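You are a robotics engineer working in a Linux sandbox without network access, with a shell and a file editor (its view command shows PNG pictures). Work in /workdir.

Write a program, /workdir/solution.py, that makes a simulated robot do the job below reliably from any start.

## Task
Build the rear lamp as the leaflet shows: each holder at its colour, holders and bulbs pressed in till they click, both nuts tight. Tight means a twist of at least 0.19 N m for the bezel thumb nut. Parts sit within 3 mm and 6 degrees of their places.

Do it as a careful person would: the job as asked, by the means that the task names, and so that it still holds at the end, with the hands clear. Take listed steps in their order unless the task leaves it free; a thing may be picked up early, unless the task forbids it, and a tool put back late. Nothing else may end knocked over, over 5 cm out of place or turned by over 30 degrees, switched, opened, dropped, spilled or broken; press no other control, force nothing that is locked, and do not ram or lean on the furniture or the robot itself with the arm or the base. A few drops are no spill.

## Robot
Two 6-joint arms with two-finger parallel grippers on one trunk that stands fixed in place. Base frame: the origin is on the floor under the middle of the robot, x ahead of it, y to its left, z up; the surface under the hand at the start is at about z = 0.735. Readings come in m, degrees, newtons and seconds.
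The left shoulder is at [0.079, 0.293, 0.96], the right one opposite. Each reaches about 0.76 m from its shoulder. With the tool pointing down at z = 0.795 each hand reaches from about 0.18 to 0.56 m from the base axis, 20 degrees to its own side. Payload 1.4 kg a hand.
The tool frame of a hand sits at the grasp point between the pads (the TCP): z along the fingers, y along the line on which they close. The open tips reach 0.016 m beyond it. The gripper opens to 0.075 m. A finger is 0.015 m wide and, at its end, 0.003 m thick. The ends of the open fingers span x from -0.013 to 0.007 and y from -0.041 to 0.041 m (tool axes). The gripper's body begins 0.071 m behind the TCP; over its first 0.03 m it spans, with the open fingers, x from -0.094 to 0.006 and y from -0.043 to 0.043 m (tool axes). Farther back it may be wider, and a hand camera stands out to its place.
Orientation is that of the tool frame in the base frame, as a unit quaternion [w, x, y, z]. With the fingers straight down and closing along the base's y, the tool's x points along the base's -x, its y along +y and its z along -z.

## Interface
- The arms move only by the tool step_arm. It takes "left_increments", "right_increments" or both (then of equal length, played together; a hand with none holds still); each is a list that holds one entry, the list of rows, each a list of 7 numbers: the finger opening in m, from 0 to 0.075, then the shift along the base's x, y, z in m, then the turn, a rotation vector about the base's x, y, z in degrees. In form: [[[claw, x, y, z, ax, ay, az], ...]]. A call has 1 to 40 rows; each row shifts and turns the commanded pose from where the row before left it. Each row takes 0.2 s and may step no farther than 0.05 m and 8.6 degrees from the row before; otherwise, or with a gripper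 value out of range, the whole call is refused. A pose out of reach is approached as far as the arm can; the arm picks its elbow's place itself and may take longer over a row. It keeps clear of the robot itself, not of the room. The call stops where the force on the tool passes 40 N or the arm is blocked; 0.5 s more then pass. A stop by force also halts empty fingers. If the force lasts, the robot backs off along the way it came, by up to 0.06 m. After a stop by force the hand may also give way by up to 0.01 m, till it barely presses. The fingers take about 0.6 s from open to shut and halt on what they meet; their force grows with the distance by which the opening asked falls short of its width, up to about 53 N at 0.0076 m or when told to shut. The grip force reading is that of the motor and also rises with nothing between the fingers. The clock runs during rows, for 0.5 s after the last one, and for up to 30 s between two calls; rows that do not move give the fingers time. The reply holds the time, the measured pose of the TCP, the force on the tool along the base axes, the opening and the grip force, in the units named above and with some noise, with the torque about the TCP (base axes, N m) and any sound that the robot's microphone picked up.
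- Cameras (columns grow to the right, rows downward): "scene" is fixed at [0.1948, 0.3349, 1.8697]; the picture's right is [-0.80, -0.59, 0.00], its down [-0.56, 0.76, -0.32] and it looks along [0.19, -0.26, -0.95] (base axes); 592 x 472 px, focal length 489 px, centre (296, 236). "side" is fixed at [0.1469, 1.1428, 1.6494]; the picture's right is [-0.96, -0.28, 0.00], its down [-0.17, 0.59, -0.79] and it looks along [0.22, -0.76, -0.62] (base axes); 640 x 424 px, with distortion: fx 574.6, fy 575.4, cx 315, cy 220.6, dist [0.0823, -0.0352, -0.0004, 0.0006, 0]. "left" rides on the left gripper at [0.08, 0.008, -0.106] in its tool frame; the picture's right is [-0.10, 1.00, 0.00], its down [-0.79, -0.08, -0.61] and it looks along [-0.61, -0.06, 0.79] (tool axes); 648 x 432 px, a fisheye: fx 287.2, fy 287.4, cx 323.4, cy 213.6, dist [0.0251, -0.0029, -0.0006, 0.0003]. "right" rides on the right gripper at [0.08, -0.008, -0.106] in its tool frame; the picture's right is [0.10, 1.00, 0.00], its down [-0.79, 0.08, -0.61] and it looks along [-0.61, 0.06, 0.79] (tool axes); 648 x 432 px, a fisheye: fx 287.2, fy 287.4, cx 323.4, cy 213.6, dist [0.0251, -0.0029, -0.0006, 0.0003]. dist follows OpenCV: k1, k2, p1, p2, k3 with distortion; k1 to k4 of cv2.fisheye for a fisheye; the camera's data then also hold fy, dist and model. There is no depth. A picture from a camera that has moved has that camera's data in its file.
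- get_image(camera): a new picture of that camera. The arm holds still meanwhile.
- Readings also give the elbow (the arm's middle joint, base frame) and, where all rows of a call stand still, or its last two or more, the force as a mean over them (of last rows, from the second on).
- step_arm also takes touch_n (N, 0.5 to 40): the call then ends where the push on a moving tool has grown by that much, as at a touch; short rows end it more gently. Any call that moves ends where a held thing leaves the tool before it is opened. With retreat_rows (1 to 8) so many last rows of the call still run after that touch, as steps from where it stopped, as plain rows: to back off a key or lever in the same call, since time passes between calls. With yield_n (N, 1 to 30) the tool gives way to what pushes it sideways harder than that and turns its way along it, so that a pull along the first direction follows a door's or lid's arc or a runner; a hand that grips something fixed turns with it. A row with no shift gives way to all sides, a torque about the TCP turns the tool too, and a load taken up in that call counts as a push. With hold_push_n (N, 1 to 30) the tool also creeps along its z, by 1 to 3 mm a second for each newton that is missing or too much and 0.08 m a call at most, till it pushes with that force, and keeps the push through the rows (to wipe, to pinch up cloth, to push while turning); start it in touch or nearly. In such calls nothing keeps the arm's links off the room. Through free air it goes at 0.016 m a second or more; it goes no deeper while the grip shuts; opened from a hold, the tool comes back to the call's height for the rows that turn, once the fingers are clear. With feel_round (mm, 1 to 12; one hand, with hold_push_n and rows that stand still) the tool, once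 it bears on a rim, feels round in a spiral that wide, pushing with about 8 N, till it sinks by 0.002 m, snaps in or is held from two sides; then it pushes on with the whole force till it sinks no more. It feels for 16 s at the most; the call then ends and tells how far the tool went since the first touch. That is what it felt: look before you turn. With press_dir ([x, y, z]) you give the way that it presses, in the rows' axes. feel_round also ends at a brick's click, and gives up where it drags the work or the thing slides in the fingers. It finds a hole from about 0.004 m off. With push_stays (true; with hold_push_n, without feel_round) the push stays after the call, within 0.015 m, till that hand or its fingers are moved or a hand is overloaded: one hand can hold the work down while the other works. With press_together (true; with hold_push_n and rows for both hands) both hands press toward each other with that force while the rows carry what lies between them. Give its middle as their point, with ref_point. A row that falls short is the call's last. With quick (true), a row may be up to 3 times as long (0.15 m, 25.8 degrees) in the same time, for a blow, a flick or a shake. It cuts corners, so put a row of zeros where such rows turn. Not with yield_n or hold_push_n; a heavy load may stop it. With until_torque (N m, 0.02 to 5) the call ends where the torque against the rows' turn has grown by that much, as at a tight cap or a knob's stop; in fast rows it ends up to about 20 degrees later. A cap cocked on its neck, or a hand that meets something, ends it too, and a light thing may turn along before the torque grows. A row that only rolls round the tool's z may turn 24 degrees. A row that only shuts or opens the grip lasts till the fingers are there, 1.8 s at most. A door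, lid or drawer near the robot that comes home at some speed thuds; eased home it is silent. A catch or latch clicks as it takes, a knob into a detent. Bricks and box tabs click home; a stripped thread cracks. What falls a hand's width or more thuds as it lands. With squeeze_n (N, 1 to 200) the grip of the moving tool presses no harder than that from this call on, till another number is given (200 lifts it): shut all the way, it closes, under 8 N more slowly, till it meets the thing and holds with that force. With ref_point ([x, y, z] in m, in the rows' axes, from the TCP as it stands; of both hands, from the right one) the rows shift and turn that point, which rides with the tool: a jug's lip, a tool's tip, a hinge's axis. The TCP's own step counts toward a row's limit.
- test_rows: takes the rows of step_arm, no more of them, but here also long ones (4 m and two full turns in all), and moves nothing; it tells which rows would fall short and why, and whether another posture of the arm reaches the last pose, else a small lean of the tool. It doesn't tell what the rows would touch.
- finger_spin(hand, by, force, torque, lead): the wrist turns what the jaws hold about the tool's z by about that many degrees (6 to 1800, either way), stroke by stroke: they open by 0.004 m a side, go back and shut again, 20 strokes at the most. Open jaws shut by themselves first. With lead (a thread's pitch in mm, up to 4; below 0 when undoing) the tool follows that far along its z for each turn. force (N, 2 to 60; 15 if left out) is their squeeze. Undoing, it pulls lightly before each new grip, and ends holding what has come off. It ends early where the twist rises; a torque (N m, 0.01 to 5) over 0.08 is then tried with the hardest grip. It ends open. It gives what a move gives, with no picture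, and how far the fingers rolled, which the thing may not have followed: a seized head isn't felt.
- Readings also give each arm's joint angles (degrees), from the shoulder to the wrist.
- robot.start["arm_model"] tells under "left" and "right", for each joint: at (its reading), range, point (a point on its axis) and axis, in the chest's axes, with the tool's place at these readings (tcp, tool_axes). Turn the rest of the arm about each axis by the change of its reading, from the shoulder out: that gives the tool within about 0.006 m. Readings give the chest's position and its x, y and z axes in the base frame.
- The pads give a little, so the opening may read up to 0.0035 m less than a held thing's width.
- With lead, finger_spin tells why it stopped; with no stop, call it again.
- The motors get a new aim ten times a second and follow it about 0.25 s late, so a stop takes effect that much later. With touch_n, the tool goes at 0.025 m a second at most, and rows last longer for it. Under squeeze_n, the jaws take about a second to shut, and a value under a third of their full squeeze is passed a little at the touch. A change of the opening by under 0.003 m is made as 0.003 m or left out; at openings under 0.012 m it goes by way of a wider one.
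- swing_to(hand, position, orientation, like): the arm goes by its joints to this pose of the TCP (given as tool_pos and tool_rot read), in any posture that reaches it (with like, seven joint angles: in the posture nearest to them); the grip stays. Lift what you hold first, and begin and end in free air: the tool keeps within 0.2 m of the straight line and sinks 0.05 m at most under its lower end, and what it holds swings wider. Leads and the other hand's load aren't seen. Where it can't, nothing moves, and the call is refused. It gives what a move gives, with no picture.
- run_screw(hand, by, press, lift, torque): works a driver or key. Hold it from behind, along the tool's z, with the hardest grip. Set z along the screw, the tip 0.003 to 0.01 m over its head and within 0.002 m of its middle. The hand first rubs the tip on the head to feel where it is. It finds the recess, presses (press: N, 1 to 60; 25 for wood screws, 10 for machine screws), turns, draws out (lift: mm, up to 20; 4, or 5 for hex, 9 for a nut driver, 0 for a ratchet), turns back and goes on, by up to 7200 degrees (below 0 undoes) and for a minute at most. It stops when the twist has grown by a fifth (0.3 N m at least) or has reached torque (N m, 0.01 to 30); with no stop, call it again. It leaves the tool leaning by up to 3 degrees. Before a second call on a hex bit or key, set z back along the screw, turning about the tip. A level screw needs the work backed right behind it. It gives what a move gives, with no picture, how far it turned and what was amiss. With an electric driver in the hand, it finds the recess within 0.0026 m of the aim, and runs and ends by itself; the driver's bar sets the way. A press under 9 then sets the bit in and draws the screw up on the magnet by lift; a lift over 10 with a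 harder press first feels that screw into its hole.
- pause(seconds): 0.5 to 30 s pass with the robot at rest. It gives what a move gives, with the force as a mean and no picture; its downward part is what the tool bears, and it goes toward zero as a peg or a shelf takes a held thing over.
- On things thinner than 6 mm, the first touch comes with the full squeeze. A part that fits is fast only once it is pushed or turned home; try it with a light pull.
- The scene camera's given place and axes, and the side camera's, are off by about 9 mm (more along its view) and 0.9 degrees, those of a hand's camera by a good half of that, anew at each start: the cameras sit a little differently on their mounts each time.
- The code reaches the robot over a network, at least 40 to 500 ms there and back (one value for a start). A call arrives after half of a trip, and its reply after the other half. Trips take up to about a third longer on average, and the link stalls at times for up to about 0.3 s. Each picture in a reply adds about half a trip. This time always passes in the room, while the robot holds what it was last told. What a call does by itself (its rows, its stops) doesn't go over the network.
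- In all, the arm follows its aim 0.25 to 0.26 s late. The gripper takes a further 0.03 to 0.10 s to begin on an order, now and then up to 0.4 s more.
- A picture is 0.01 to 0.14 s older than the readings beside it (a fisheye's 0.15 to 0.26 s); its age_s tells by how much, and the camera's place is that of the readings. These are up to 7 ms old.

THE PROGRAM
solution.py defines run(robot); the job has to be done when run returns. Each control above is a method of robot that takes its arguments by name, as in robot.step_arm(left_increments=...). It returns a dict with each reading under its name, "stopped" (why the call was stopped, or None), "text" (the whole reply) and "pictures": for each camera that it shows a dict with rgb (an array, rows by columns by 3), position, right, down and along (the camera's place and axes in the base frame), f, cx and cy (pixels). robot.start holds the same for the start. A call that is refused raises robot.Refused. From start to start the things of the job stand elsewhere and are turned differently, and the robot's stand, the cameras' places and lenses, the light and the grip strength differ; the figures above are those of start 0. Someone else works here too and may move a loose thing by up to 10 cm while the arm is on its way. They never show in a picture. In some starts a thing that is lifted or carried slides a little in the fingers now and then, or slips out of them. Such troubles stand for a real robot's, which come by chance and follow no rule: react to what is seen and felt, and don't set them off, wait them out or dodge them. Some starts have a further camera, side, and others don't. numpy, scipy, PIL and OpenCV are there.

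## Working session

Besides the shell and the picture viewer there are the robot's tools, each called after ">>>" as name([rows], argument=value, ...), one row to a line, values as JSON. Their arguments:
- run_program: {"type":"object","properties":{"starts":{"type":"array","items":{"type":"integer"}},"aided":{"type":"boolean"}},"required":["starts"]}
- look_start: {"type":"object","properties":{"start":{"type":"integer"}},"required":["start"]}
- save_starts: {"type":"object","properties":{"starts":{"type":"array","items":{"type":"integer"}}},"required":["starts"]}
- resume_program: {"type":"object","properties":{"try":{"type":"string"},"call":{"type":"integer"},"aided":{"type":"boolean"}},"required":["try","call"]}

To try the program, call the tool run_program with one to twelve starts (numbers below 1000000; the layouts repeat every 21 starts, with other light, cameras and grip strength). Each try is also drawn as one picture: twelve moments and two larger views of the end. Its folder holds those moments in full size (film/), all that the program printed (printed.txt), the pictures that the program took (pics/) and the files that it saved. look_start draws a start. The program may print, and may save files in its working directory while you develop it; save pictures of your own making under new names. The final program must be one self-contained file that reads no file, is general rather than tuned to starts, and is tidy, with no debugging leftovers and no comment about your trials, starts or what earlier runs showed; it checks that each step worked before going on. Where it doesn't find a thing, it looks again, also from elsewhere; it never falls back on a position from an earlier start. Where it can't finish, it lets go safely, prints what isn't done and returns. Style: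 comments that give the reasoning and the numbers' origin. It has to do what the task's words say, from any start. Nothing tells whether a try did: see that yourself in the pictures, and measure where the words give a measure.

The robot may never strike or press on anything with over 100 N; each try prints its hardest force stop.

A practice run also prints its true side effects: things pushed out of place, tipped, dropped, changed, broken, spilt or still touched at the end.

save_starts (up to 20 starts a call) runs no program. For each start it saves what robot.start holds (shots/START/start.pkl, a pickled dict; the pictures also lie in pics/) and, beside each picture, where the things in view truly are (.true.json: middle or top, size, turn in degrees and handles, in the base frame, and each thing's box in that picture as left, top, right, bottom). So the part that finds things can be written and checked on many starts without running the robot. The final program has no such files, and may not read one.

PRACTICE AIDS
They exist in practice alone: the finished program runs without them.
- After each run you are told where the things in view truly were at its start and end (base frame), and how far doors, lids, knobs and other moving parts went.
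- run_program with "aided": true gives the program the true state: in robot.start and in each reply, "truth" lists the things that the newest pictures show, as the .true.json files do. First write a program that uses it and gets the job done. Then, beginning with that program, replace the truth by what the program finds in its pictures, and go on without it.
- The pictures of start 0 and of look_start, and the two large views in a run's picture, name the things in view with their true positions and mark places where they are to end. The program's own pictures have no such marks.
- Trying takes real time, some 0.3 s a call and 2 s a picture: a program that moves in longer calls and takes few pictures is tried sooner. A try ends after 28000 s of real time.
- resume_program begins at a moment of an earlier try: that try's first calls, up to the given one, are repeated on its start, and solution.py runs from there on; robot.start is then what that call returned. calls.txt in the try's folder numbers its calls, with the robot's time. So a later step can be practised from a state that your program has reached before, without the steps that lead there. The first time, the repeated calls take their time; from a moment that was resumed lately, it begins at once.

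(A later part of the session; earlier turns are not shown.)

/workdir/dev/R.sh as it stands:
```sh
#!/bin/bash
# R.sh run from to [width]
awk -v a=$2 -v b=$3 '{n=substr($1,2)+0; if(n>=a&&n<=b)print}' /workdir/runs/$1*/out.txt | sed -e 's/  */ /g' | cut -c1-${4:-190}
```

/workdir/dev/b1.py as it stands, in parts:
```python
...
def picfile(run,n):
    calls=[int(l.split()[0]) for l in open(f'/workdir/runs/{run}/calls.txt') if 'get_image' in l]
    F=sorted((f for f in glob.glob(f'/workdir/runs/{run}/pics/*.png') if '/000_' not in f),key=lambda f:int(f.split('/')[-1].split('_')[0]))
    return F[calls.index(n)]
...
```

```bash
cd /workdir && for r in runs/036_*; do echo == $r; awk '/checkpoint 1[78]/{printf "\n%s %s %s: ",$1,$2,$3} /tighten/{printf "%s ",$3} / twist /{printf "| "} /SEAT \(.nut/{printf "\n      %s",$0}' $r/out.txt | sed -e 's/  */ /g' | cut -c1-220; echo; done
```

```text
== runs/036_start230

[1516] checkpoint 17: | | | | | | | | | | | | | | 0.14 0.12 0.18 0.20 0.18 0.29 0.27 0.29 0.31 0.30 | 0.22 0.28 0.38 0.31 0.30 0.27 0.23 0.22 0.17 0.07 | 0.13 0.26 0.31 0.40 0.39 0.38 
 [1671] SEAT ('nut', 'brass') -162 1 [ 0.47 0.05 0.25 0.49 -2.09 0.05] 0.76
[1671] checkpoint 18: 
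 [1694] SEAT ('nut', 'brass') -162 6 [ 0.68 0.24 -1.28 -1.11 -0.45 -0.07] 0.74
[1714] checkpoint 18: 
 [1736] SEAT ('nut', 'brass') -162 6 [ 0.24 0.36 -1.36 -0.7 0.82 -0.04] 0.80
[1756] checkpoint 18: 
 [1778] SEAT ('nut', 'brass') -162 6 [ 0.27 0.35 -1.32 -0.33 0.78 -0.03] 0.78
[1798] checkpoint 18: 
 [1820] SEAT ('nut', 'brass') -162 6 [ 0.56 0.19 -0.84 -0.29 -0.61 0.01] 0.86
[1840] checkpoint 18: 
 [1862] SEAT ('nut', 'brass') -162 6 [ 0.29 0.01 -0.95 -0.48 0.58 -0.02] 0.84
[1882] checkpoint 18: 
 [1904] SEAT ('nut', 'brass') -162 6 [ 0.31 -0.13 -0.84 -0.56 0.36 -0.02] 0.88
[1924] checkpoint 18: 

== runs/036_start231

[1276] checkpoint 17: 
[1320] checkpoint 17: | | | | | | | | | | | | | 0.12 0.13 0.15 0.17 0.20 0.18 0.28 0.24 0.22 0.28 | 0.18 0.06 0.15 0.16 0.18 0.28 0.33 0.34 0.39 0.41 
 [1463] SEAT ('nut', 'brass') -162 1 [ 0.65 -0.44 0.08 -1.04 -3.08 0.01] 0.68
[1463] checkpoint 18: | | | | | | | | | | | | 0.16 0.22 0.23 0.23 0.25 0.24 0.29 0.30 0.30 0.29 | 0.17 0.27 0.29 0.26 0.31 0.30 0.33 0.26 0.33 0.32 | 0.31 0.40 0.40 0.32 0.19 0.16 0.06 0.15 0.28 0.37 
 [1587] SEAT ('nut', 'brass') 162 1 [-0.07 -0.05 0.2 -0.48 1.02 0.02] 0.74
 [1601] SEAT ('nut', 'brass') -162 6 [ 0.56 0.16 -0.8 0.31 -0.64 0.01] 0.85
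 [1601] SEAT ('nut', 'brass') 162 6 [-0.24 -0.15 -0.37 -1.61 2.17 0.04] 0.77

== runs/036_start244

[1297] checkpoint 17: | | | | | | | | | | | | | 0.08 0.16 0.23 0.17 0.17 0.24 0.17 0.19 0.30 0.25 | 0.16 0.19 0.20 0.25 0.36 0.34 0.37 
 [1440] SEAT ('nut', 'brass') -162 1 [ 0.31 0.26 -0.23 -0.64 -1.36 0.02] 0.71
[1440] checkpoint 18: | | | | | | | | | | | | 0.14 0.20 0.23 0.22 0.24 0.22 0.23 0.27 0.22 0.23 | 0.20 0.30 0.31 0.34 0.30 0.30 0.36 0.34 
 [1587] SEAT ('nut', 'brass') 162 1 [ 0.01 0.07 11.81 0.23 1.47 0.06] 0.51
 [1601] SEAT ('nut', 'brass') -162 6 [ 0.4 0.07 -0.87 0.27 -0.04 -0.02] 0.74
 [1601] SEAT ('nut', 'brass') 162 6 [ 0.21 0.14 -0.11 -1.66 0.48 0.05] 0.68
 [1615] SEAT ('nut', 'brass') -162 6 [ 0.59 0.06 -0.93 -0.41 -0.81 -0.01] 0.74
 [1615] SEAT ('nut', 'brass') 162 6 [ 0.75 0.26 -0.28 -1.39 -2.76 0.03] 0.58

== runs/036_start245

[1195] checkpoint 17: | | | | | | | | | | | | | 0.12 0.09 0.16 0.15 0.17 0.19 0.18 0.21 0.20 0.24 | 0.17 0.27 0.36 0.36 0.35 
 [1369] SEAT ('nut', 'brass') -162 1 [ 0.31 0.11 -0.75 -0.46 -1.22 -0. ] 0.82
[1369] checkpoint 18: | | | | | | | | | | | | 0.14 0.22 0.23 0.24 0.22 0.24 0.23 0.22 0.26 0.22 | 0.15 0.32 0.34 0.30 0.38 0.32 0.29 0.31 0.51 
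 [1487] SEAT ('nut', 'brass') 162 1 [-0.26 -0.22 0.19 -1.61 1.52 0.01] 0.80
 [1501] SEAT ('nut', 'brass') -162 6 [ 0.32 0.2 -0.89 -0.05 -0.17 -0.01] 0.91
 [1501] SEAT ('nut', 'brass') 162 6 [ 0.31 0.12 -0.17 -1.15 -0.25 0.01] 0.80

== runs/036_start246

[1264] checkpoint 17: 
[1360] checkpoint 17: | | | | | | | | | | | | | | 0.14 0.15 0.14 0.20 0.22 0.21 0.25 0.32 0.29 0.36 | 0.21 0.31 0.40 0.42 0.43 
 [1484] SEAT ('nut', 'brass') -162 1 [-0. 0.08 -0.95 -0.07 -0.16 0.02] 0.79
[1484] checkpoint 18: | | | | | | | | | | | | 0.12 0.20 0.19 0.21 0.22 0.25 0.27 0.19 0.14 0.15 | 0.23 0.24 0.26 0.27 0.28 0.27 0.25 0.21 0.17 0.17 | 0.24 0.35 0.34 0.25 0.18 0.14 0.18 0.26 0.34 
 [1636] SEAT ('nut', 'brass') 162 1 [-0.24 -0.03 0.79 1.17 1.35 0.05] 0.72
 [1650] SEAT ('nut', 'brass') -162 6 [ 0.31 0.24 -1.05 0.22 -0.19 -0.01] 0.87
 [1650] SEAT ('nut', 'brass') 162 6 [ 0.19 -0.13 -0.25 0.78 -0.61 -0.02] 0.71

== runs/036_start247

[1621] checkpoint 17: | | | | | | | | | | | | | | 0.12 0.17 0.18 0.15 0.20 0.21 0.24 0.31 0.25 0.34 | 0.23 0.36 0.36 0.40 
 [1760] SEAT ('nut', 'brass') -162 1 [-0.22 0.74 -0.58 2.11 -0.68 0.04] 0.71
[1760] checkpoint 18: | | | | | | | | | | | | 0.16 0.26 0.27 0.24 0.28 0.23 0.22 0.28 0.32 0.28 | 0.12 0.22 0.27 0.27 0.27 0.34 0.28 0.29 0.31 0.34 | 0.23 0.35 0.31 0.33 0.34 0.53 
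 [1915] SEAT ('nut', 'brass') 162 1 [-0.58 -0.26 0.89 -0.37 0.88 0.1 ] 0.73
 [1929] SEAT ('nut', 'brass') -162 6 [-0.07 -0.06 -0.65 1.06 0.87 -0.02] 0.72
 [1929] SEAT ('nut', 'brass') 162 6 [-0.07 0.07 -0.19 -1.52 0.24 0.03] 0.71

== runs/036_start248

[1225] checkpoint 17: | | | | | | | | | | | | | | 0.23 0.19 0.30 0.26 0.34 0.34 0.38 
 [1357] SEAT ('nut', 'brass') -162 1 [ 0.29 -0.34 -0.45 -1.74 -0.48 0.02] 0.77
[1357] checkpoint 18: | | | | | | | | | | | | 0.11 0.10 0.10 0.14 0.12 0.09 0.13 0.11 0.10 0.19 | 0.10 0.25 0.23 0.22 0.25 0.39 0.28 0.29 0.30 0.29 | 0.24 0.29 0.29 0.28 0.32 0.29 0.28 0.24 0.22 0.18 | 0.19 0.27 0.31 0.5
 [1510] SEAT ('nut', 'brass') 162 1 [-0.57 -0.12 0.62 0.98 1.68 0.03] 0.86
 [1524] SEAT ('nut', 'brass') -162 6 [ 0.68 0.13 -0.73 0.81 -0.5 -0.04] 0.82
 [1524] SEAT ('nut', 'brass') 162 6 [ 0.53 0.26 0.04 -0.71 -1.04 0.01] 0.75

== runs/036_start250

[1647] checkpoint 17: | | | | | | | | | | | | | 0.05 0.11 0.13 0.11 0.23 0.18 0.20 0.21 0.14 0.13 | 0.20 0.25 0.31 0.34 0.35 0.35 
 [1785] SEAT ('nut', 'brass') -162 1 [ 0. 0.67 -0.72 2.23 -0.61 0.01] 0.72
[1785] checkpoint 18: | | | | | | | | | | | | 0.12 0.13 0.16 0.14 0.12 0.17 0.16 0.14 0.15 0.14 | 0.10 0.16 0.10 0.12 0.13 0.15 0.16 0.13 0.18 0.19 | 0.18 0.12 0.25 0.14 0.19 0.18 0.21 0.19 0.21 0.20 | 0.16 0.18 0.21 0.1
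 [2024] SEAT ('nut', 'brass') 162 1 [ 0.12 -0.2 0.71 0.21 0.09 0.01] 0.79
 [2038] SEAT ('nut', 'brass') -162 6 [-0.41 0.25 -0.82 0.23 -0.24 0.02] 0.79
 [2038] SEAT ('nut', 'brass') 162 6 [ 0.28 -0. -0.33 1.38 -1.43 -0.02] 0.49
```

```bash
cd /workdir && dev/R.sh 036_start230 996 1130 200 | grep -vE "lowered|hover" | head -70; grep checkpoint runs/036_start230/out.txt | cut -c1-70 | sed -n 12,22p
```

```text
[996] sight q [-45.71 35.95 89.72 54.62 -34.76 -90.21] 0.70 114 drift [-0.32 0.07 -0.55 -0.04 0.05 0.02] moved in tool [ 0.46 0.74 -0.89 0.07 0.4 0.1 ]
[996] SEAT ('lens', 'red') 34 1 [-0.4 0.02 -0.24 -0.52 0.28 -0.02] 0.83
[996] checkpoint 15 ('lens', 'clear') t=1850.7 real=2618 cpu=184 rss=374
[1004] found clear lens [575.78 347.76 762.53] tilt 0.10 merit 0.95 [ 0.26 -0.01 0.26]
[1004] grip clear lens left cost 0.01 tilt 0.10 width 50.40 opening 61.40
[1007] sight q [ 9.65 64.07 43.12 74.2 1.59 98.28] 0.74 115 drift [-0.73 -0.3 -0.1 -0.02 0.08 -0.1 ] moved in tool [-0.2 -1.22 -0.21 0.38 0.18 -0.1 ]
[1009] sight q [ 9.68 64.77 45.82 70.23 1.63 98.61] 0.74 114 drift [-0.44 -0.34 -0.23 -0.04 0.04 -0.11] moved in tool [-0.2 0.08 -0.23 -0.06 -0.51 0.04]
[1016] shut 49.70 of 50.40 25.10 [-0.72 -0.69 -2.12 0.2 0.37 -0.44]
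[1018] SLID? 0.33 0.83 [ 2.19 0.04 -0.12 -0.21 0.54 0. ]
[1018] SLID
[1018] in hand 0.83 [ 0.69 0.04 -0.87 -0.21 0.54 0. ] 
[1018] purpose home
[1021] in hand 0.87 [ 0.83 0.06 -1.04 -0.22 0.37 0. ] 
[1021] sight q [ -64.37 46.68 67.04 66.42 -0.62 -102.19] 0.68 602 drift [ 0.13 0.08 -0.73 0.15 -0.05 -0.01] moved in tool [-1.17 0.52 -0.35 -0.18 -0.04 -0.04]
[1023] in hand 0.87 [ 0.87 0.08 -1.08 -0.23 0.52 0. ] 
[1023] sight q [ -64.43 48.52 70.61 61.21 -0.6 -102.29] 0.70 462 drift [-0.06 0.18 -0.9 0.02 -0.19 0.01] moved in tool [-0.06 0.36 -0.11 0.03 -0.01 0. ]
[1026] push 44.00 0 -> [-0.12 0.7 0.8 0.14 0.03 -0.16] [ 0.68 -0.88 0.02] 
[1027] push 40.00 2.50 -> [-1.43 0.82 -0.97 -0.19 0.11 0.29] [ 0.49 -1.04 1.61] 
[1028] push 39.03 0 -> [ 0.41 -0.3 0.26 0.25 -0.2 0.12] [-0.02 0.41 0.52] 
[1031] sight q [ -64.62 47.77 67.56 65.88 -0.59 -101.43] 0.68 164 drift [ 0.12 0.18 -0.56 0.04 -0.03 -0.01] moved in tool [ 0.09 0.46 0.47 -0.12 0.28 0.02]
[1031] SEAT ('lens', 'clear') 102 1 [-0.41 0.98 -0.3 0.64 0.13 0.03] 0.90
[1044] plate 6 0.85 [300.67 -2.95 735. ] -89.81 [0.59 0.52 0.37 0.06 0.09 0.11]
[1044] SEAT ('lens', 'amber') -102 6 [0.16 1.11 0.02 0.29 0.24 0.3 ] 0.74
[1044] SEAT ('lens', 'red') -34 6 [ 0.21 0.9 -0.01 0.43 0.41 -0.3 ] 0.74
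[1044] SEAT ('lens', 'red') 34 6 [ 0.53 -0.25 -12.31 -0.04 -0.77 -0.07] 0.26
[1044] TROUBLE a lens does not sit right
[1044] at inspect_lamp:2391 < work:2691
[1058] plate 6 0.75 [300.96 -3.26 735. ] -89.87 [0.62 0.52 0.37 0.07 0.09 0.12]
[1058] SEAT ('lens', 'amber') -102 6 [-0.08 0.79 0.18 0.51 -0.02 1.37] 0.68
[1058] SEAT ('lens', 'red') -34 6 [-0.2 0.72 0.03 0.4 0.68 -0.13] 0.68
[1058] SEAT ('lens', 'clear') 102 6 [ 0.02 1.18 -0.37 0.33 0.23 0. ] 0.74
[1084] checkpoint 14 ('lens', 'red') t=2031.9 real=2830 cpu=198 rss=374
[711] checkpoint 10 ('bulb', 'clear') t=1350.5 real=1942 cpu=160 rss=3
[761] checkpoint 11 ('bulb', 'clear') t=1439.3 real=2072 cpu=164 rss=3
[868] checkpoint 12 ('lens', 'amber') t=1632.4 real=2327 cpu=174 rss=3
[910] checkpoint 13 ('lens', 'red') t=1701.7 real=2421 cpu=177 rss=374
[959] checkpoint 14 ('lens', 'red') t=1786.0 real=2523 cpu=182 rss=374
[996] checkpoint 15 ('lens', 'clear') t=1850.7 real=2618 cpu=184 rss=3
[1084] checkpoint 14 ('lens', 'red') t=2031.9 real=2830 cpu=198 rss=37
[1390] checkpoint 16 ('bezel', 'grey') t=2676.1 real=3485 cpu=246 rss=
[1428] checkpoint bezel staged
[1516] checkpoint 17 ('nut', 'brass') t=2962.0 real=3902 cpu=263 rss=4
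[1671] checkpoint 18 ('nut', 'brass') t=3348.7 real=6724 cpu=273 rss=4
```

```bash
cd /workdir && dev/R.sh 036_start230 1084 1390 200 | grep -vE "lowered|hover|sight q|push" | head -70; echo; dev/R.sh 036_start250 1100 1460 200 | grep -vE "lowered|hover|sight q|push" | head -70; cat src/p3_shape* | sed -n 1,400p | grep -n "def support" -A25
```

```text
[1084] checkpoint 14 ('lens', 'red') t=2031.9 real=2830 cpu=198 rss=374
[1323] view slid [4. 2. 0.] 0.48 0.22
[1323] found red lens [542.97 -19.07 753.73] tilt 0.21 merit 1.01
[1323] found brass nut [ 757.55 -241.74 743.25] tilt 0.21 merit 0.95 [ 0.49 -0.26 -0.01]
[1323] found brass nut [ 600. -368.98 752.43] tilt 0.20 merit 0.87 [-157.06 -127.5 9.17]
[1332] found red lens [543.07 -19.08 753.7 ] tilt 0.10 merit 0.94 [ 0.1 -0.01 -0.02]
[1332] grip red lens right cost 1.06 tilt 25.10 width 50.40 opening 61.40
[1346] shut 50.20 of 50.40 23.30 [ 1.18 0.76 0.56 0.05 -0.05 -0. ]
[1348] in hand 0.71 [-0.65 0.07 0.92 -0.09 0.59 0.04] 
[1348] purpose home
[1351] SLID? 0.69 0.60 [-0.7 0.01 1.06 -0.3 0.47 0.15]
[1351] in hand 0.69 [-0.52 -0.1 0.36 -0.08 0.61 0.04] 
[1353] in hand 0.77 [-0.53 -0.17 0.27 0.19 0.58 -0.09] 
[1359] SLID? 0.69 0.65 [-0.37 -0.12 0.67 0.39 -0.04 -0.19]
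[1359] in hand 0.69 [-0.33 -0.2 0.12 0.38 0.91 -0.18] 
[1366] in hand 0.70 [-0.39 -0.17 0.15 0.39 0.97 -0.19] 
[1376] SEAT ('lens', 'red') 34 1 [-0.26 0.5 -0.32 -0.14 -0.68 -0.09] 0.77
[1390] plate 6 0.84 [300.6 -3.25 735. ] -89.86 [0.47 0.56 0.4 0.06 0.09 0.14]
[1390] SEAT ('lens', 'amber') -102 6 [ 0.04 0.94 0.13 0.15 0.17 -0.04] 0.74
[1390] SEAT ('lens', 'red') -34 6 [ 0. 0.95 0.24 0.77 0.41 -0.42] 0.72
[1390] SEAT ('lens', 'red') 34 6 [-0.76 0.89 0.1 0.63 0.5 0.21] 0.79
[1390] SEAT ('lens', 'clear') 102 6 [ 0.03 1.15 -0.37 0.36 0.09 -0.09] 0.80
[1390] checkpoint 16 ('bezel', 'grey') t=2676.1 real=3485 cpu=246 rss=466

[1110] plate 6 0.72 [301.99 -1.11 735. ] -90.28 [0.42 0.39 0.38 0.07 0.14 0.08]
[1110] SEAT ('lens', 'amber') -102 6 [ 0.75 -0.49 -0.1 -0.32 -0.25 0.5 ] 0.81
[1110] SEAT ('lens', 'red') -34 6 [-0.33 -0.8 -0.11 -0.34 0.45 -0.03] 0.79
[1110] SEAT ('lens', 'red') 34 6 [ 0.04 -0.22 -12.2 -0.15 0.13 0.38] 0.24
[1110] TROUBLE a lens does not sit right
[1110] at inspect_lamp:2391 < work:2691
[1124] plate 6 0.77 [300.94 -1.23 735. ] -90.41 [0.45 0.41 0.37 0.03 0.11 0.2 ]
[1124] SEAT ('lens', 'amber') -102 6 [ 0.85 -0.48 -0.06 -0.26 -0.28 0.21] 0.84
[1124] SEAT ('lens', 'red') -34 6 [-0.26 -0.66 -0.1 -0.22 0.44 -0.08] 0.80
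[1124] SEAT ('lens', 'clear') 102 6 [-0.52 0.48 -0.38 -0.07 0.15 0.31] 0.85
[1154] checkpoint 14 ('lens', 'red') t=2307.2 real=3110 cpu=214 rss=371
[1411] found red lens [441.5 115.88 762.15] tilt 97.54 merit 0.90
[1411] found brass nut [ 659.32 -359.3 743.38] tilt 0.26 merit 0.97 [ 0.26 -0.53 0.09]
[1411] found brass nut [ 602.44 -484.35 743.41] tilt 179.82 merit 0.87 [ -56.62 -125.59 0.11]
[1419] found red lens [441.32 115.45 762.12] tilt 97.30 merit 0.89 [-0.18 -0.43 -0.03]
[1419] grip red lens left cost 6.99 tilt 2.30 width 50.40 opening 61.40
[1430] shut 50.30 of 50.40 22.20 [-0.8 1.58 -1.25 -0.02 0.24 0.07]
[1432] in hand 0.69 [ 0.69 -0.01 -0.8 0.01 0.16 0.12] 
[1432] purpose lay
[1434] in hand 0.83 [ 0.65 -0.09 -0.92 -0.01 1. -0.08] 
[1447] found red lens [311.3 479.87 762.11] tilt 97.20 merit 0.91 [ 2.38 -0.51 -0.43]
[1447] grip red lens left cost 5.00 tilt 47.20 width 50.40 opening 61.40
```

```bash
cd /workdir && cat dev/b1.py; sed -n '1019,1046p' runs/036_start230/calls.txt | cut -c1-150; cd dev; python3 b1.py 036_start230 3 0.8 996 1021 1023 1031 1033 1035 1037 1040 1042
```

```text
import sys,cv2,numpy as np,glob
def picfile(run,n):
    calls=[int(l.split()[0]) for l in open(f'/workdir/runs/{run}/calls.txt') if 'get_image' in l]
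    F=sorted((f for f in glob.glob(f'/workdir/runs/{run}/pics/*.png') if '/000_' not in f),key=lambda f:int(f.split('/')[-1].split('_')[0]))
    return F[calls.index(n)]
if __name__=='__main__':
    run,cols,sc=sys.argv[1],int(sys.argv[2]),float(sys.argv[3])
    ims=[]
    for n in sys.argv[4:]:
        im=cv2.imread(picfile(run,int(n)));im=cv2.resize(im,None,fx=sc,fy=sc,interpolation=cv2.INTER_AREA);cv2.putText(im,n,(5,18),0,0.6,(0,0,255),2);ims.append(im)
    while len(ims)%cols: ims.append(0*ims[0])
    cv2.imwrite('/workdir/tmp/m.png',np.vstack([np.hstack(ims[i:i+cols]) for i in range(0,len(ims),cols)]))
1019 1896.6 s step_arm
1020 1898.4 s step_arm
1021 1898.8 s get_image
1022 1901.9 s step_arm
1023 1902.2 s get_image
1024 1904.1 s step_arm
1025 1905.3 s step_arm
1026 1907.0 s step_arm
1027 1908.9 s step_arm
1028 1910.7 s step_arm
1029 1912.4 s step_arm
1030 1914.8 s step_arm
1031 1915.2 s get_image
1032 1920.0 s step_arm
1033 1920.3 s get_image
1034 1923.1 s step_arm
1035 1923.4 s get_image
1036 1927.4 s step_arm
1037 1927.7 s get_image
1038 1931.0 s step_arm
1039 1934.1 s step_arm
1040 1934.4 s get_image
1041 1938.0 s step_arm
1042 1938.3 s get_image
1043 1941.1 s step_arm
1044 1941.4 s get_image
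1045 1946.5 s step_arm
1046 1949.9 s step_arm
```

View /workdir/tmp/m.png

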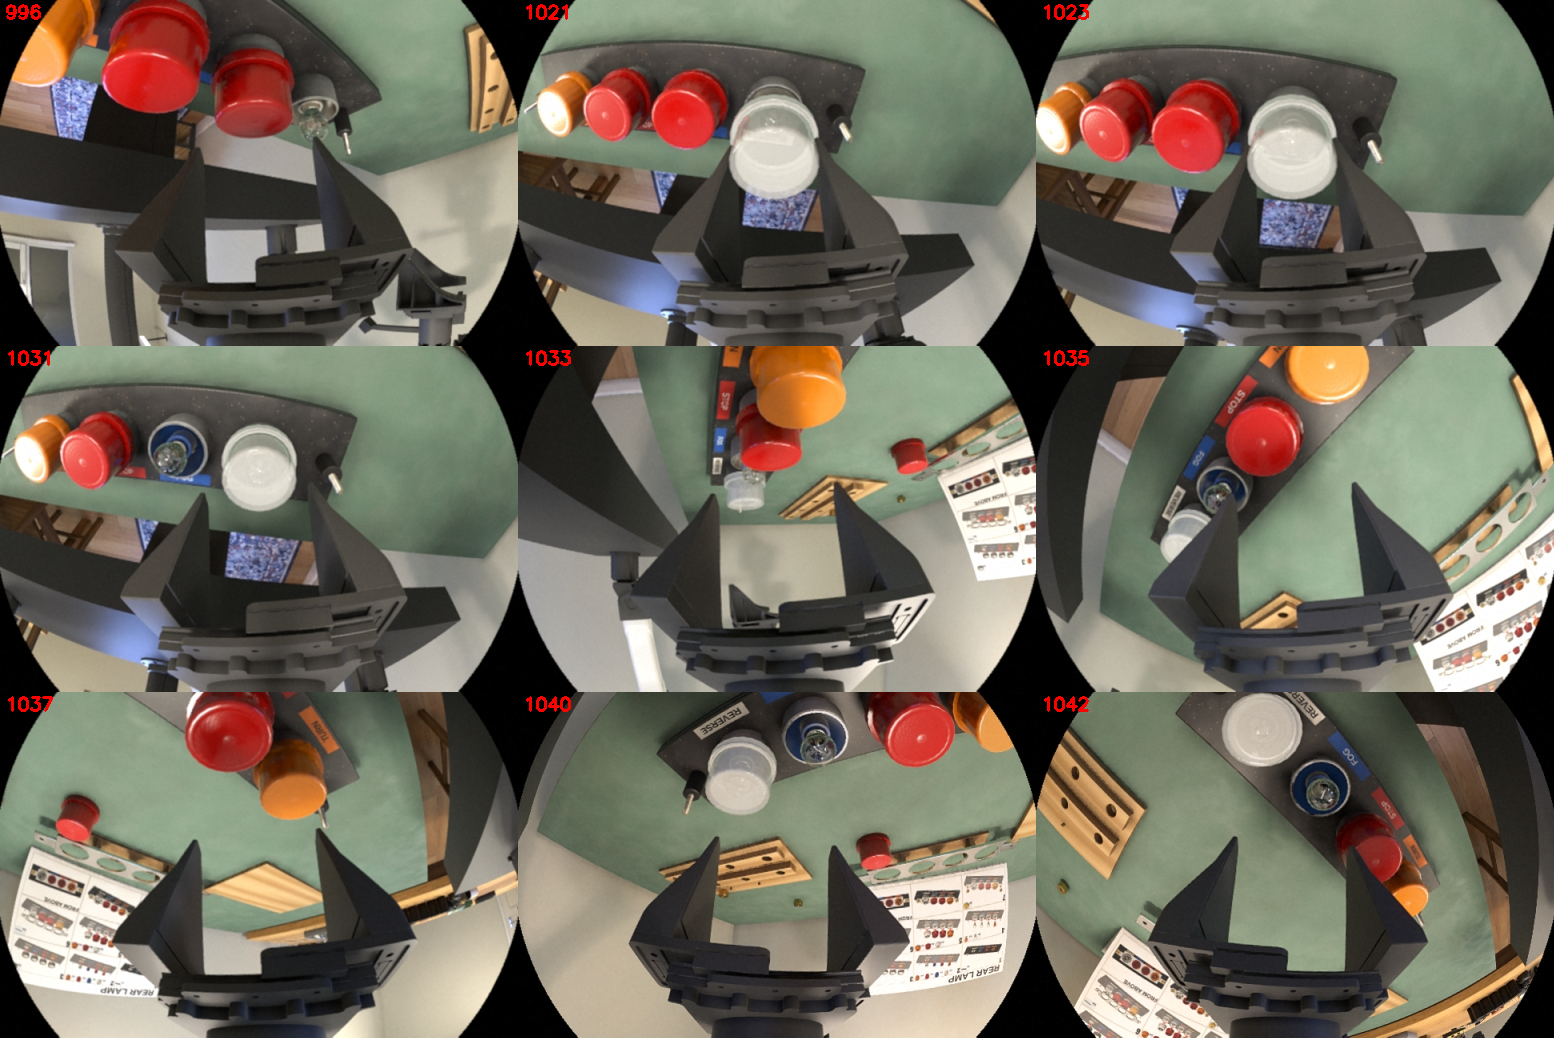

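```bash
cd /workdir && dev/R.sh 036_start230 1023 1031 200; awk '{n=substr($1,2)+0; if(n>=1022&&n<=1032)print}' runs/036_start230/joints.txt | sed -e 's/  */ /g' | cut -c1-250;  dev/R.sh 036_start250 1040 1098 200 | grep -v "sight q"; grep -h "heard" runs/03[56]*/out.txt | sed -e 's/.*heard/heard/' | sort | uniq -c
```

```text
[1023] in hand 0.87 [ 0.87 0.08 -1.08 -0.23 0.52 0. ] 
[1023] sight q [ -64.43 48.52 70.61 61.21 -0.6 -102.29] 0.70 462 drift [-0.06 0.18 -0.9 0.02 -0.19 0.01] moved in tool [-0.06 0.36 -0.11 0.03 -0.01 0. ]
[1025] hover 1 [ 0.26 -0.56 0.07]
[1026] push 44.00 0 -> [-0.12 0.7 0.8 0.14 0.03 -0.16] [ 0.68 -0.88 0.02] 
[1027] push 40.00 2.50 -> [-1.43 0.82 -0.97 -0.19 0.11 0.29] [ 0.49 -1.04 1.61] 
[1028] push 39.03 0 -> [ 0.41 -0.3 0.26 0.25 -0.2 0.12] [-0.02 0.41 0.52] 
[1031] sight q [ -64.62 47.77 67.56 65.88 -0.59 -101.43] 0.68 164 drift [ 0.12 0.18 -0.56 0.04 -0.03 -0.01] moved in tool [ 0.09 0.46 0.47 -0.12 0.28 0.02]
[1031] SEAT ('lens', 'clear') 102 1 [-0.41 0.98 -0.3 0.64 0.13 0.03] 0.90
[1022] l raw [ 64.5 48.5 0. 70.8 61. 89.5 -102.3] inv [ -64.5 48.4 71. 60.9 -0.5 -102.2] aim [ -64.7 49.1 70.3 61.3 -0.2 -102.1] lag [-1.1 -0.3 -3.1 0.7 -0.1 -0.2] F [-0. 1. -1.]
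[1024] l raw [ 64.5 49.7 0. 70.1 61.2 89.5 -102.2] inv [ -64.5 49.7 70.1 61.3 -0.6 -102.1] aim [ -64.8 50. 69.5 61.7 -0.2 -101.8] lag [-1.1 -1.3 0.4 0.3 -0.3 0. ] F [-1. 1. -1.]
[1025] l raw [ 64.6 49.7 0. 69.8 61.3 89.4 -102.1] inv [ -64.6 49.6 69.9 61.3 -0.6 -102.1] aim [ -64.9 49.6 69.7 61.5 -0.3 -101.6] lag [-1.3 -0.6 1.3 0.1 -0.3 0.2] F [ 0. -1. 0.]
[1026] l raw [ 64.6 49.7 0. 70.8 60.4 89.4 -102.1] inv [ -64.6 49.6 70.8 60.4 -0.6 -102.1] aim [ -64.9 49.7 70.7 60.4 -0.3 -101.4] lag [-1.3 -1.1 0.5 0. -0.3 0.3] F [ 1. -1. 0.]
[1027] l raw [ 64.7 49.8 0. 71.8 59. 89.2 -101.5] inv [ -64.6 49.7 72.1 58.8 -0.8 -101.6] aim [ -64.9 50.8 71.5 59.8 -1. -101.4] lag [-3.9 2.5 -6.4 1.3 0.8 -0.1] F [ 0. -1. 2.]
[1028] l raw [ 64.7 49.9 0. 71.6 59.1 89.5 -101.4] inv [ -64.7 50. 71.5 59.2 -0.5 -101.4] aim [ -64.9 49.6 71.9 59. -0.5 -101.1] lag [-1.7 -0. 1. -0.1 -0.1 0.1] F [-0. 0. 1.]
[1029] l raw [ 64.7 49.9 0. 71.6 59.1 89.5 -101.3] inv [ -64.7 50. 71.5 59.2 -0.5 -101.4] aim [ -64.9 49.6 71.9 59. -0.5 -101.1] lag [-1.8 -0. 1. -0.1 -0.1 0.1] F [0. 0. 0.]
[1030] l raw [ 64.6 47.7 0. 67.7 65.8 89.5 -101.4] inv [ -64.7 47.7 67.8 65.7 -0.5 -101.5] aim [ -64.8 46.9 67.4 66.3 -0.5 -101.2] lag [-1.1 -1.3 7.4 -0.5 -0.2 0.1] F [-0. -0. -1.]
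[1032] l raw [ 38.8 -2.2 0. 139.8 7.6 71.8 -25.5] inv [-38.8 -2.2 139.9 7.4 -18.1 -25.4] aim [-38.4 -2.5 140. 7.6 -18.7 -25.4] lag [ 0.4 0.7 1.7 -0.4 0.1 0.1] F [ 1. -1. -0.]
[1042] hover 1 [0.35 0.23 0.44]
[1044] lowered 0 [-0.21 -0.05 0.6 -0.08 -0.11 0.25] lag [-2.08 0.45 -3.58 -0.14 0.07 -0.18]
[1046] shut 50.30 of 50.40 21.30 [ 0.04 0.45 -1.08 -0.25 -0.09 0.09]
[1048] in hand 0.82 [ 0.27 0.08 -1.24 -0.43 -0.32 0.01] 
[1048] purpose home
[1050] lowered 0 [-0.38 0.52 2.53 -0.26 -0.28 -0.08] lag [ 0.67 -1.4 1.14 -0.1 -0.04 -0.29]
[1051] in hand 0.80 [ 0.44 -0.03 -1.11 -0.11 -0.17 -0. ] 
[1052] lowered 0 [ 1.67 -0.84 3.63 -0.27 -0.33 -0.15] lag [-1.16 -0.41 -2.58 0.21 0.33 -0.15]
[1053] in hand 0.82 [ 0.51 -0.09 -1.08 0.06 0.07 -0. ] 
[1056] hover 0.50 [-0.29 -0.07 -1.69]
[1057] push 44.00 0 -> [ 0.45 1.02 -0.58 0.33 -0.03 0.1 ] [-0.07 -0.72 -0.24] 
[1058] push 40.00 2.50 -> [-0.21 0.09 1.78 0.05 0.13 -0.01] [ 0.55 -0.88 2.56] 
[1059] push 41.78 0 -> [ 0.34 0.17 0.41 0.14 -0.08 -0. ] [-0.55 0.56 0.57] 
[1062] SEAT ('lens', 'red') 34 1 [-0.11 -0.4 0.65 -0.03 -0.4 0.01] 0.81
[1062] checkpoint 15 ('lens', 'clear') t=2104.2 real=2889 cpu=201 rss=371
[1070] found clear lens [640.15 294.55 753.62] tilt 0.04 merit 0.88 [ 0.53 -1.54 0.08]
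[1070] grip clear lens left cost 1.06 tilt 25.04 width 50.40 opening 61.40
[1072] lowered 42 [-4.37 -0.47 -6.35 -0.06 0.92 -0.18] lag [ 2.44 1.59 3.69 -0.12 -0.61 -0.23]
[1074] lowered 22 [ 2.94 -0.98 6.42 -0.07 -0.6 -0.06] lag [-0.58 2.62 -2.89 -0.03 0.01 -0.17]
[1077] hover 1 [0.12 0.58 1.44]
[1079] lowered 0 [-0.39 0.09 -0.42 0.09 0.02 -0.09] lag [-0.99 0.48 -5.21 -0.58 0.55 0.02]
[1081] shut 49.70 of 50.40 22.20 [-0.95 -0.51 -5.25 -0.34 0.29 -0.18]
[1083] in hand 0.83 [-0.25 -0.01 -1.08 -0.09 -0.5 0.04] 
[1083] purpose home
[1085] lowered 0 [ 0.65 0.31 5.2 -0.12 -0.33 -0.21] lag [-1.66 -1.32 -1.36 -0.11 0.34 -0.26]
[1086] SLID? 0.38 0.75 [-0.23 0.16 4.4 -0.15 -1.83 0.06]
[1086] SLID
[1086] in hand 0.75 [ 1.07 0.16 -0.58 -0.15 2.17 0.05] 
[1087] lowered 0 [-0.59 -0.55 3.14 -0.8 0.23 -0.41] lag [-1.15 -0.78 -4.56 0.68 0.13 0.18]
[1088] in hand 0.73 [ 0.93 0.26 -0.64 -0.33 1.98 0.12] 
[1091] hover 0.50 [-0.01 0.19 -1.24]
[1092] push 44.00 0 -> [ 0.34 0.25 0.22 -0.07 -0. 0.29] [ 1.01 -1.69 -0.08] 
[1093] push 40.00 2.50 -> [-0.95 0.56 0.3 0.06 -0.08 0.17] [-0.85 1.64 0.85] 
[1094] push 40.30 0 -> [ 0.42 -0.94 0.67 -0.06 -0.01 0.27] [ 1.33 -1.64 0.04] 
[1097] SEAT ('lens', 'clear') 102 1 [-1.04 0.1 -0.55 -0.27 0.23 -0.05] 0.91
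    115 heard: snap
      1 heard: thud, thud
```

```bash
cd /workdir/dev; python3 b1.py 036_start250 3 0.8 1062 1086 1088 1097 1099 1101; cp ../tmp/m.png ../tmp/m1.png; grep -l "thud" ../runs/03[56]*/out.txt; python3 - <<'E'
import cv2,b1,numpy as np
ims=[]
for run,n in (('036_start230',1023),('036_start230',1031)):
    im=cv2.imread(b1.picfile(run,n))[40:300,140:460];ims.append(cv2.resize((255*(im/255)**0.6).astype(np.uint8),None,fx=2.4,fy=2.4,interpolation=cv2.INTER_CUBIC))
a=cv2.imread('../tmp/m1.png');b=np.hstack(ims);b=cv2.copyMakeBorder(b,0,0,0,a.shape[1]-b.shape[1],0)
cv2.imwrite('../tmp/m.png',np.vstack([a,b]))
E
```

```text
../runs/035_start224/out.txt
```

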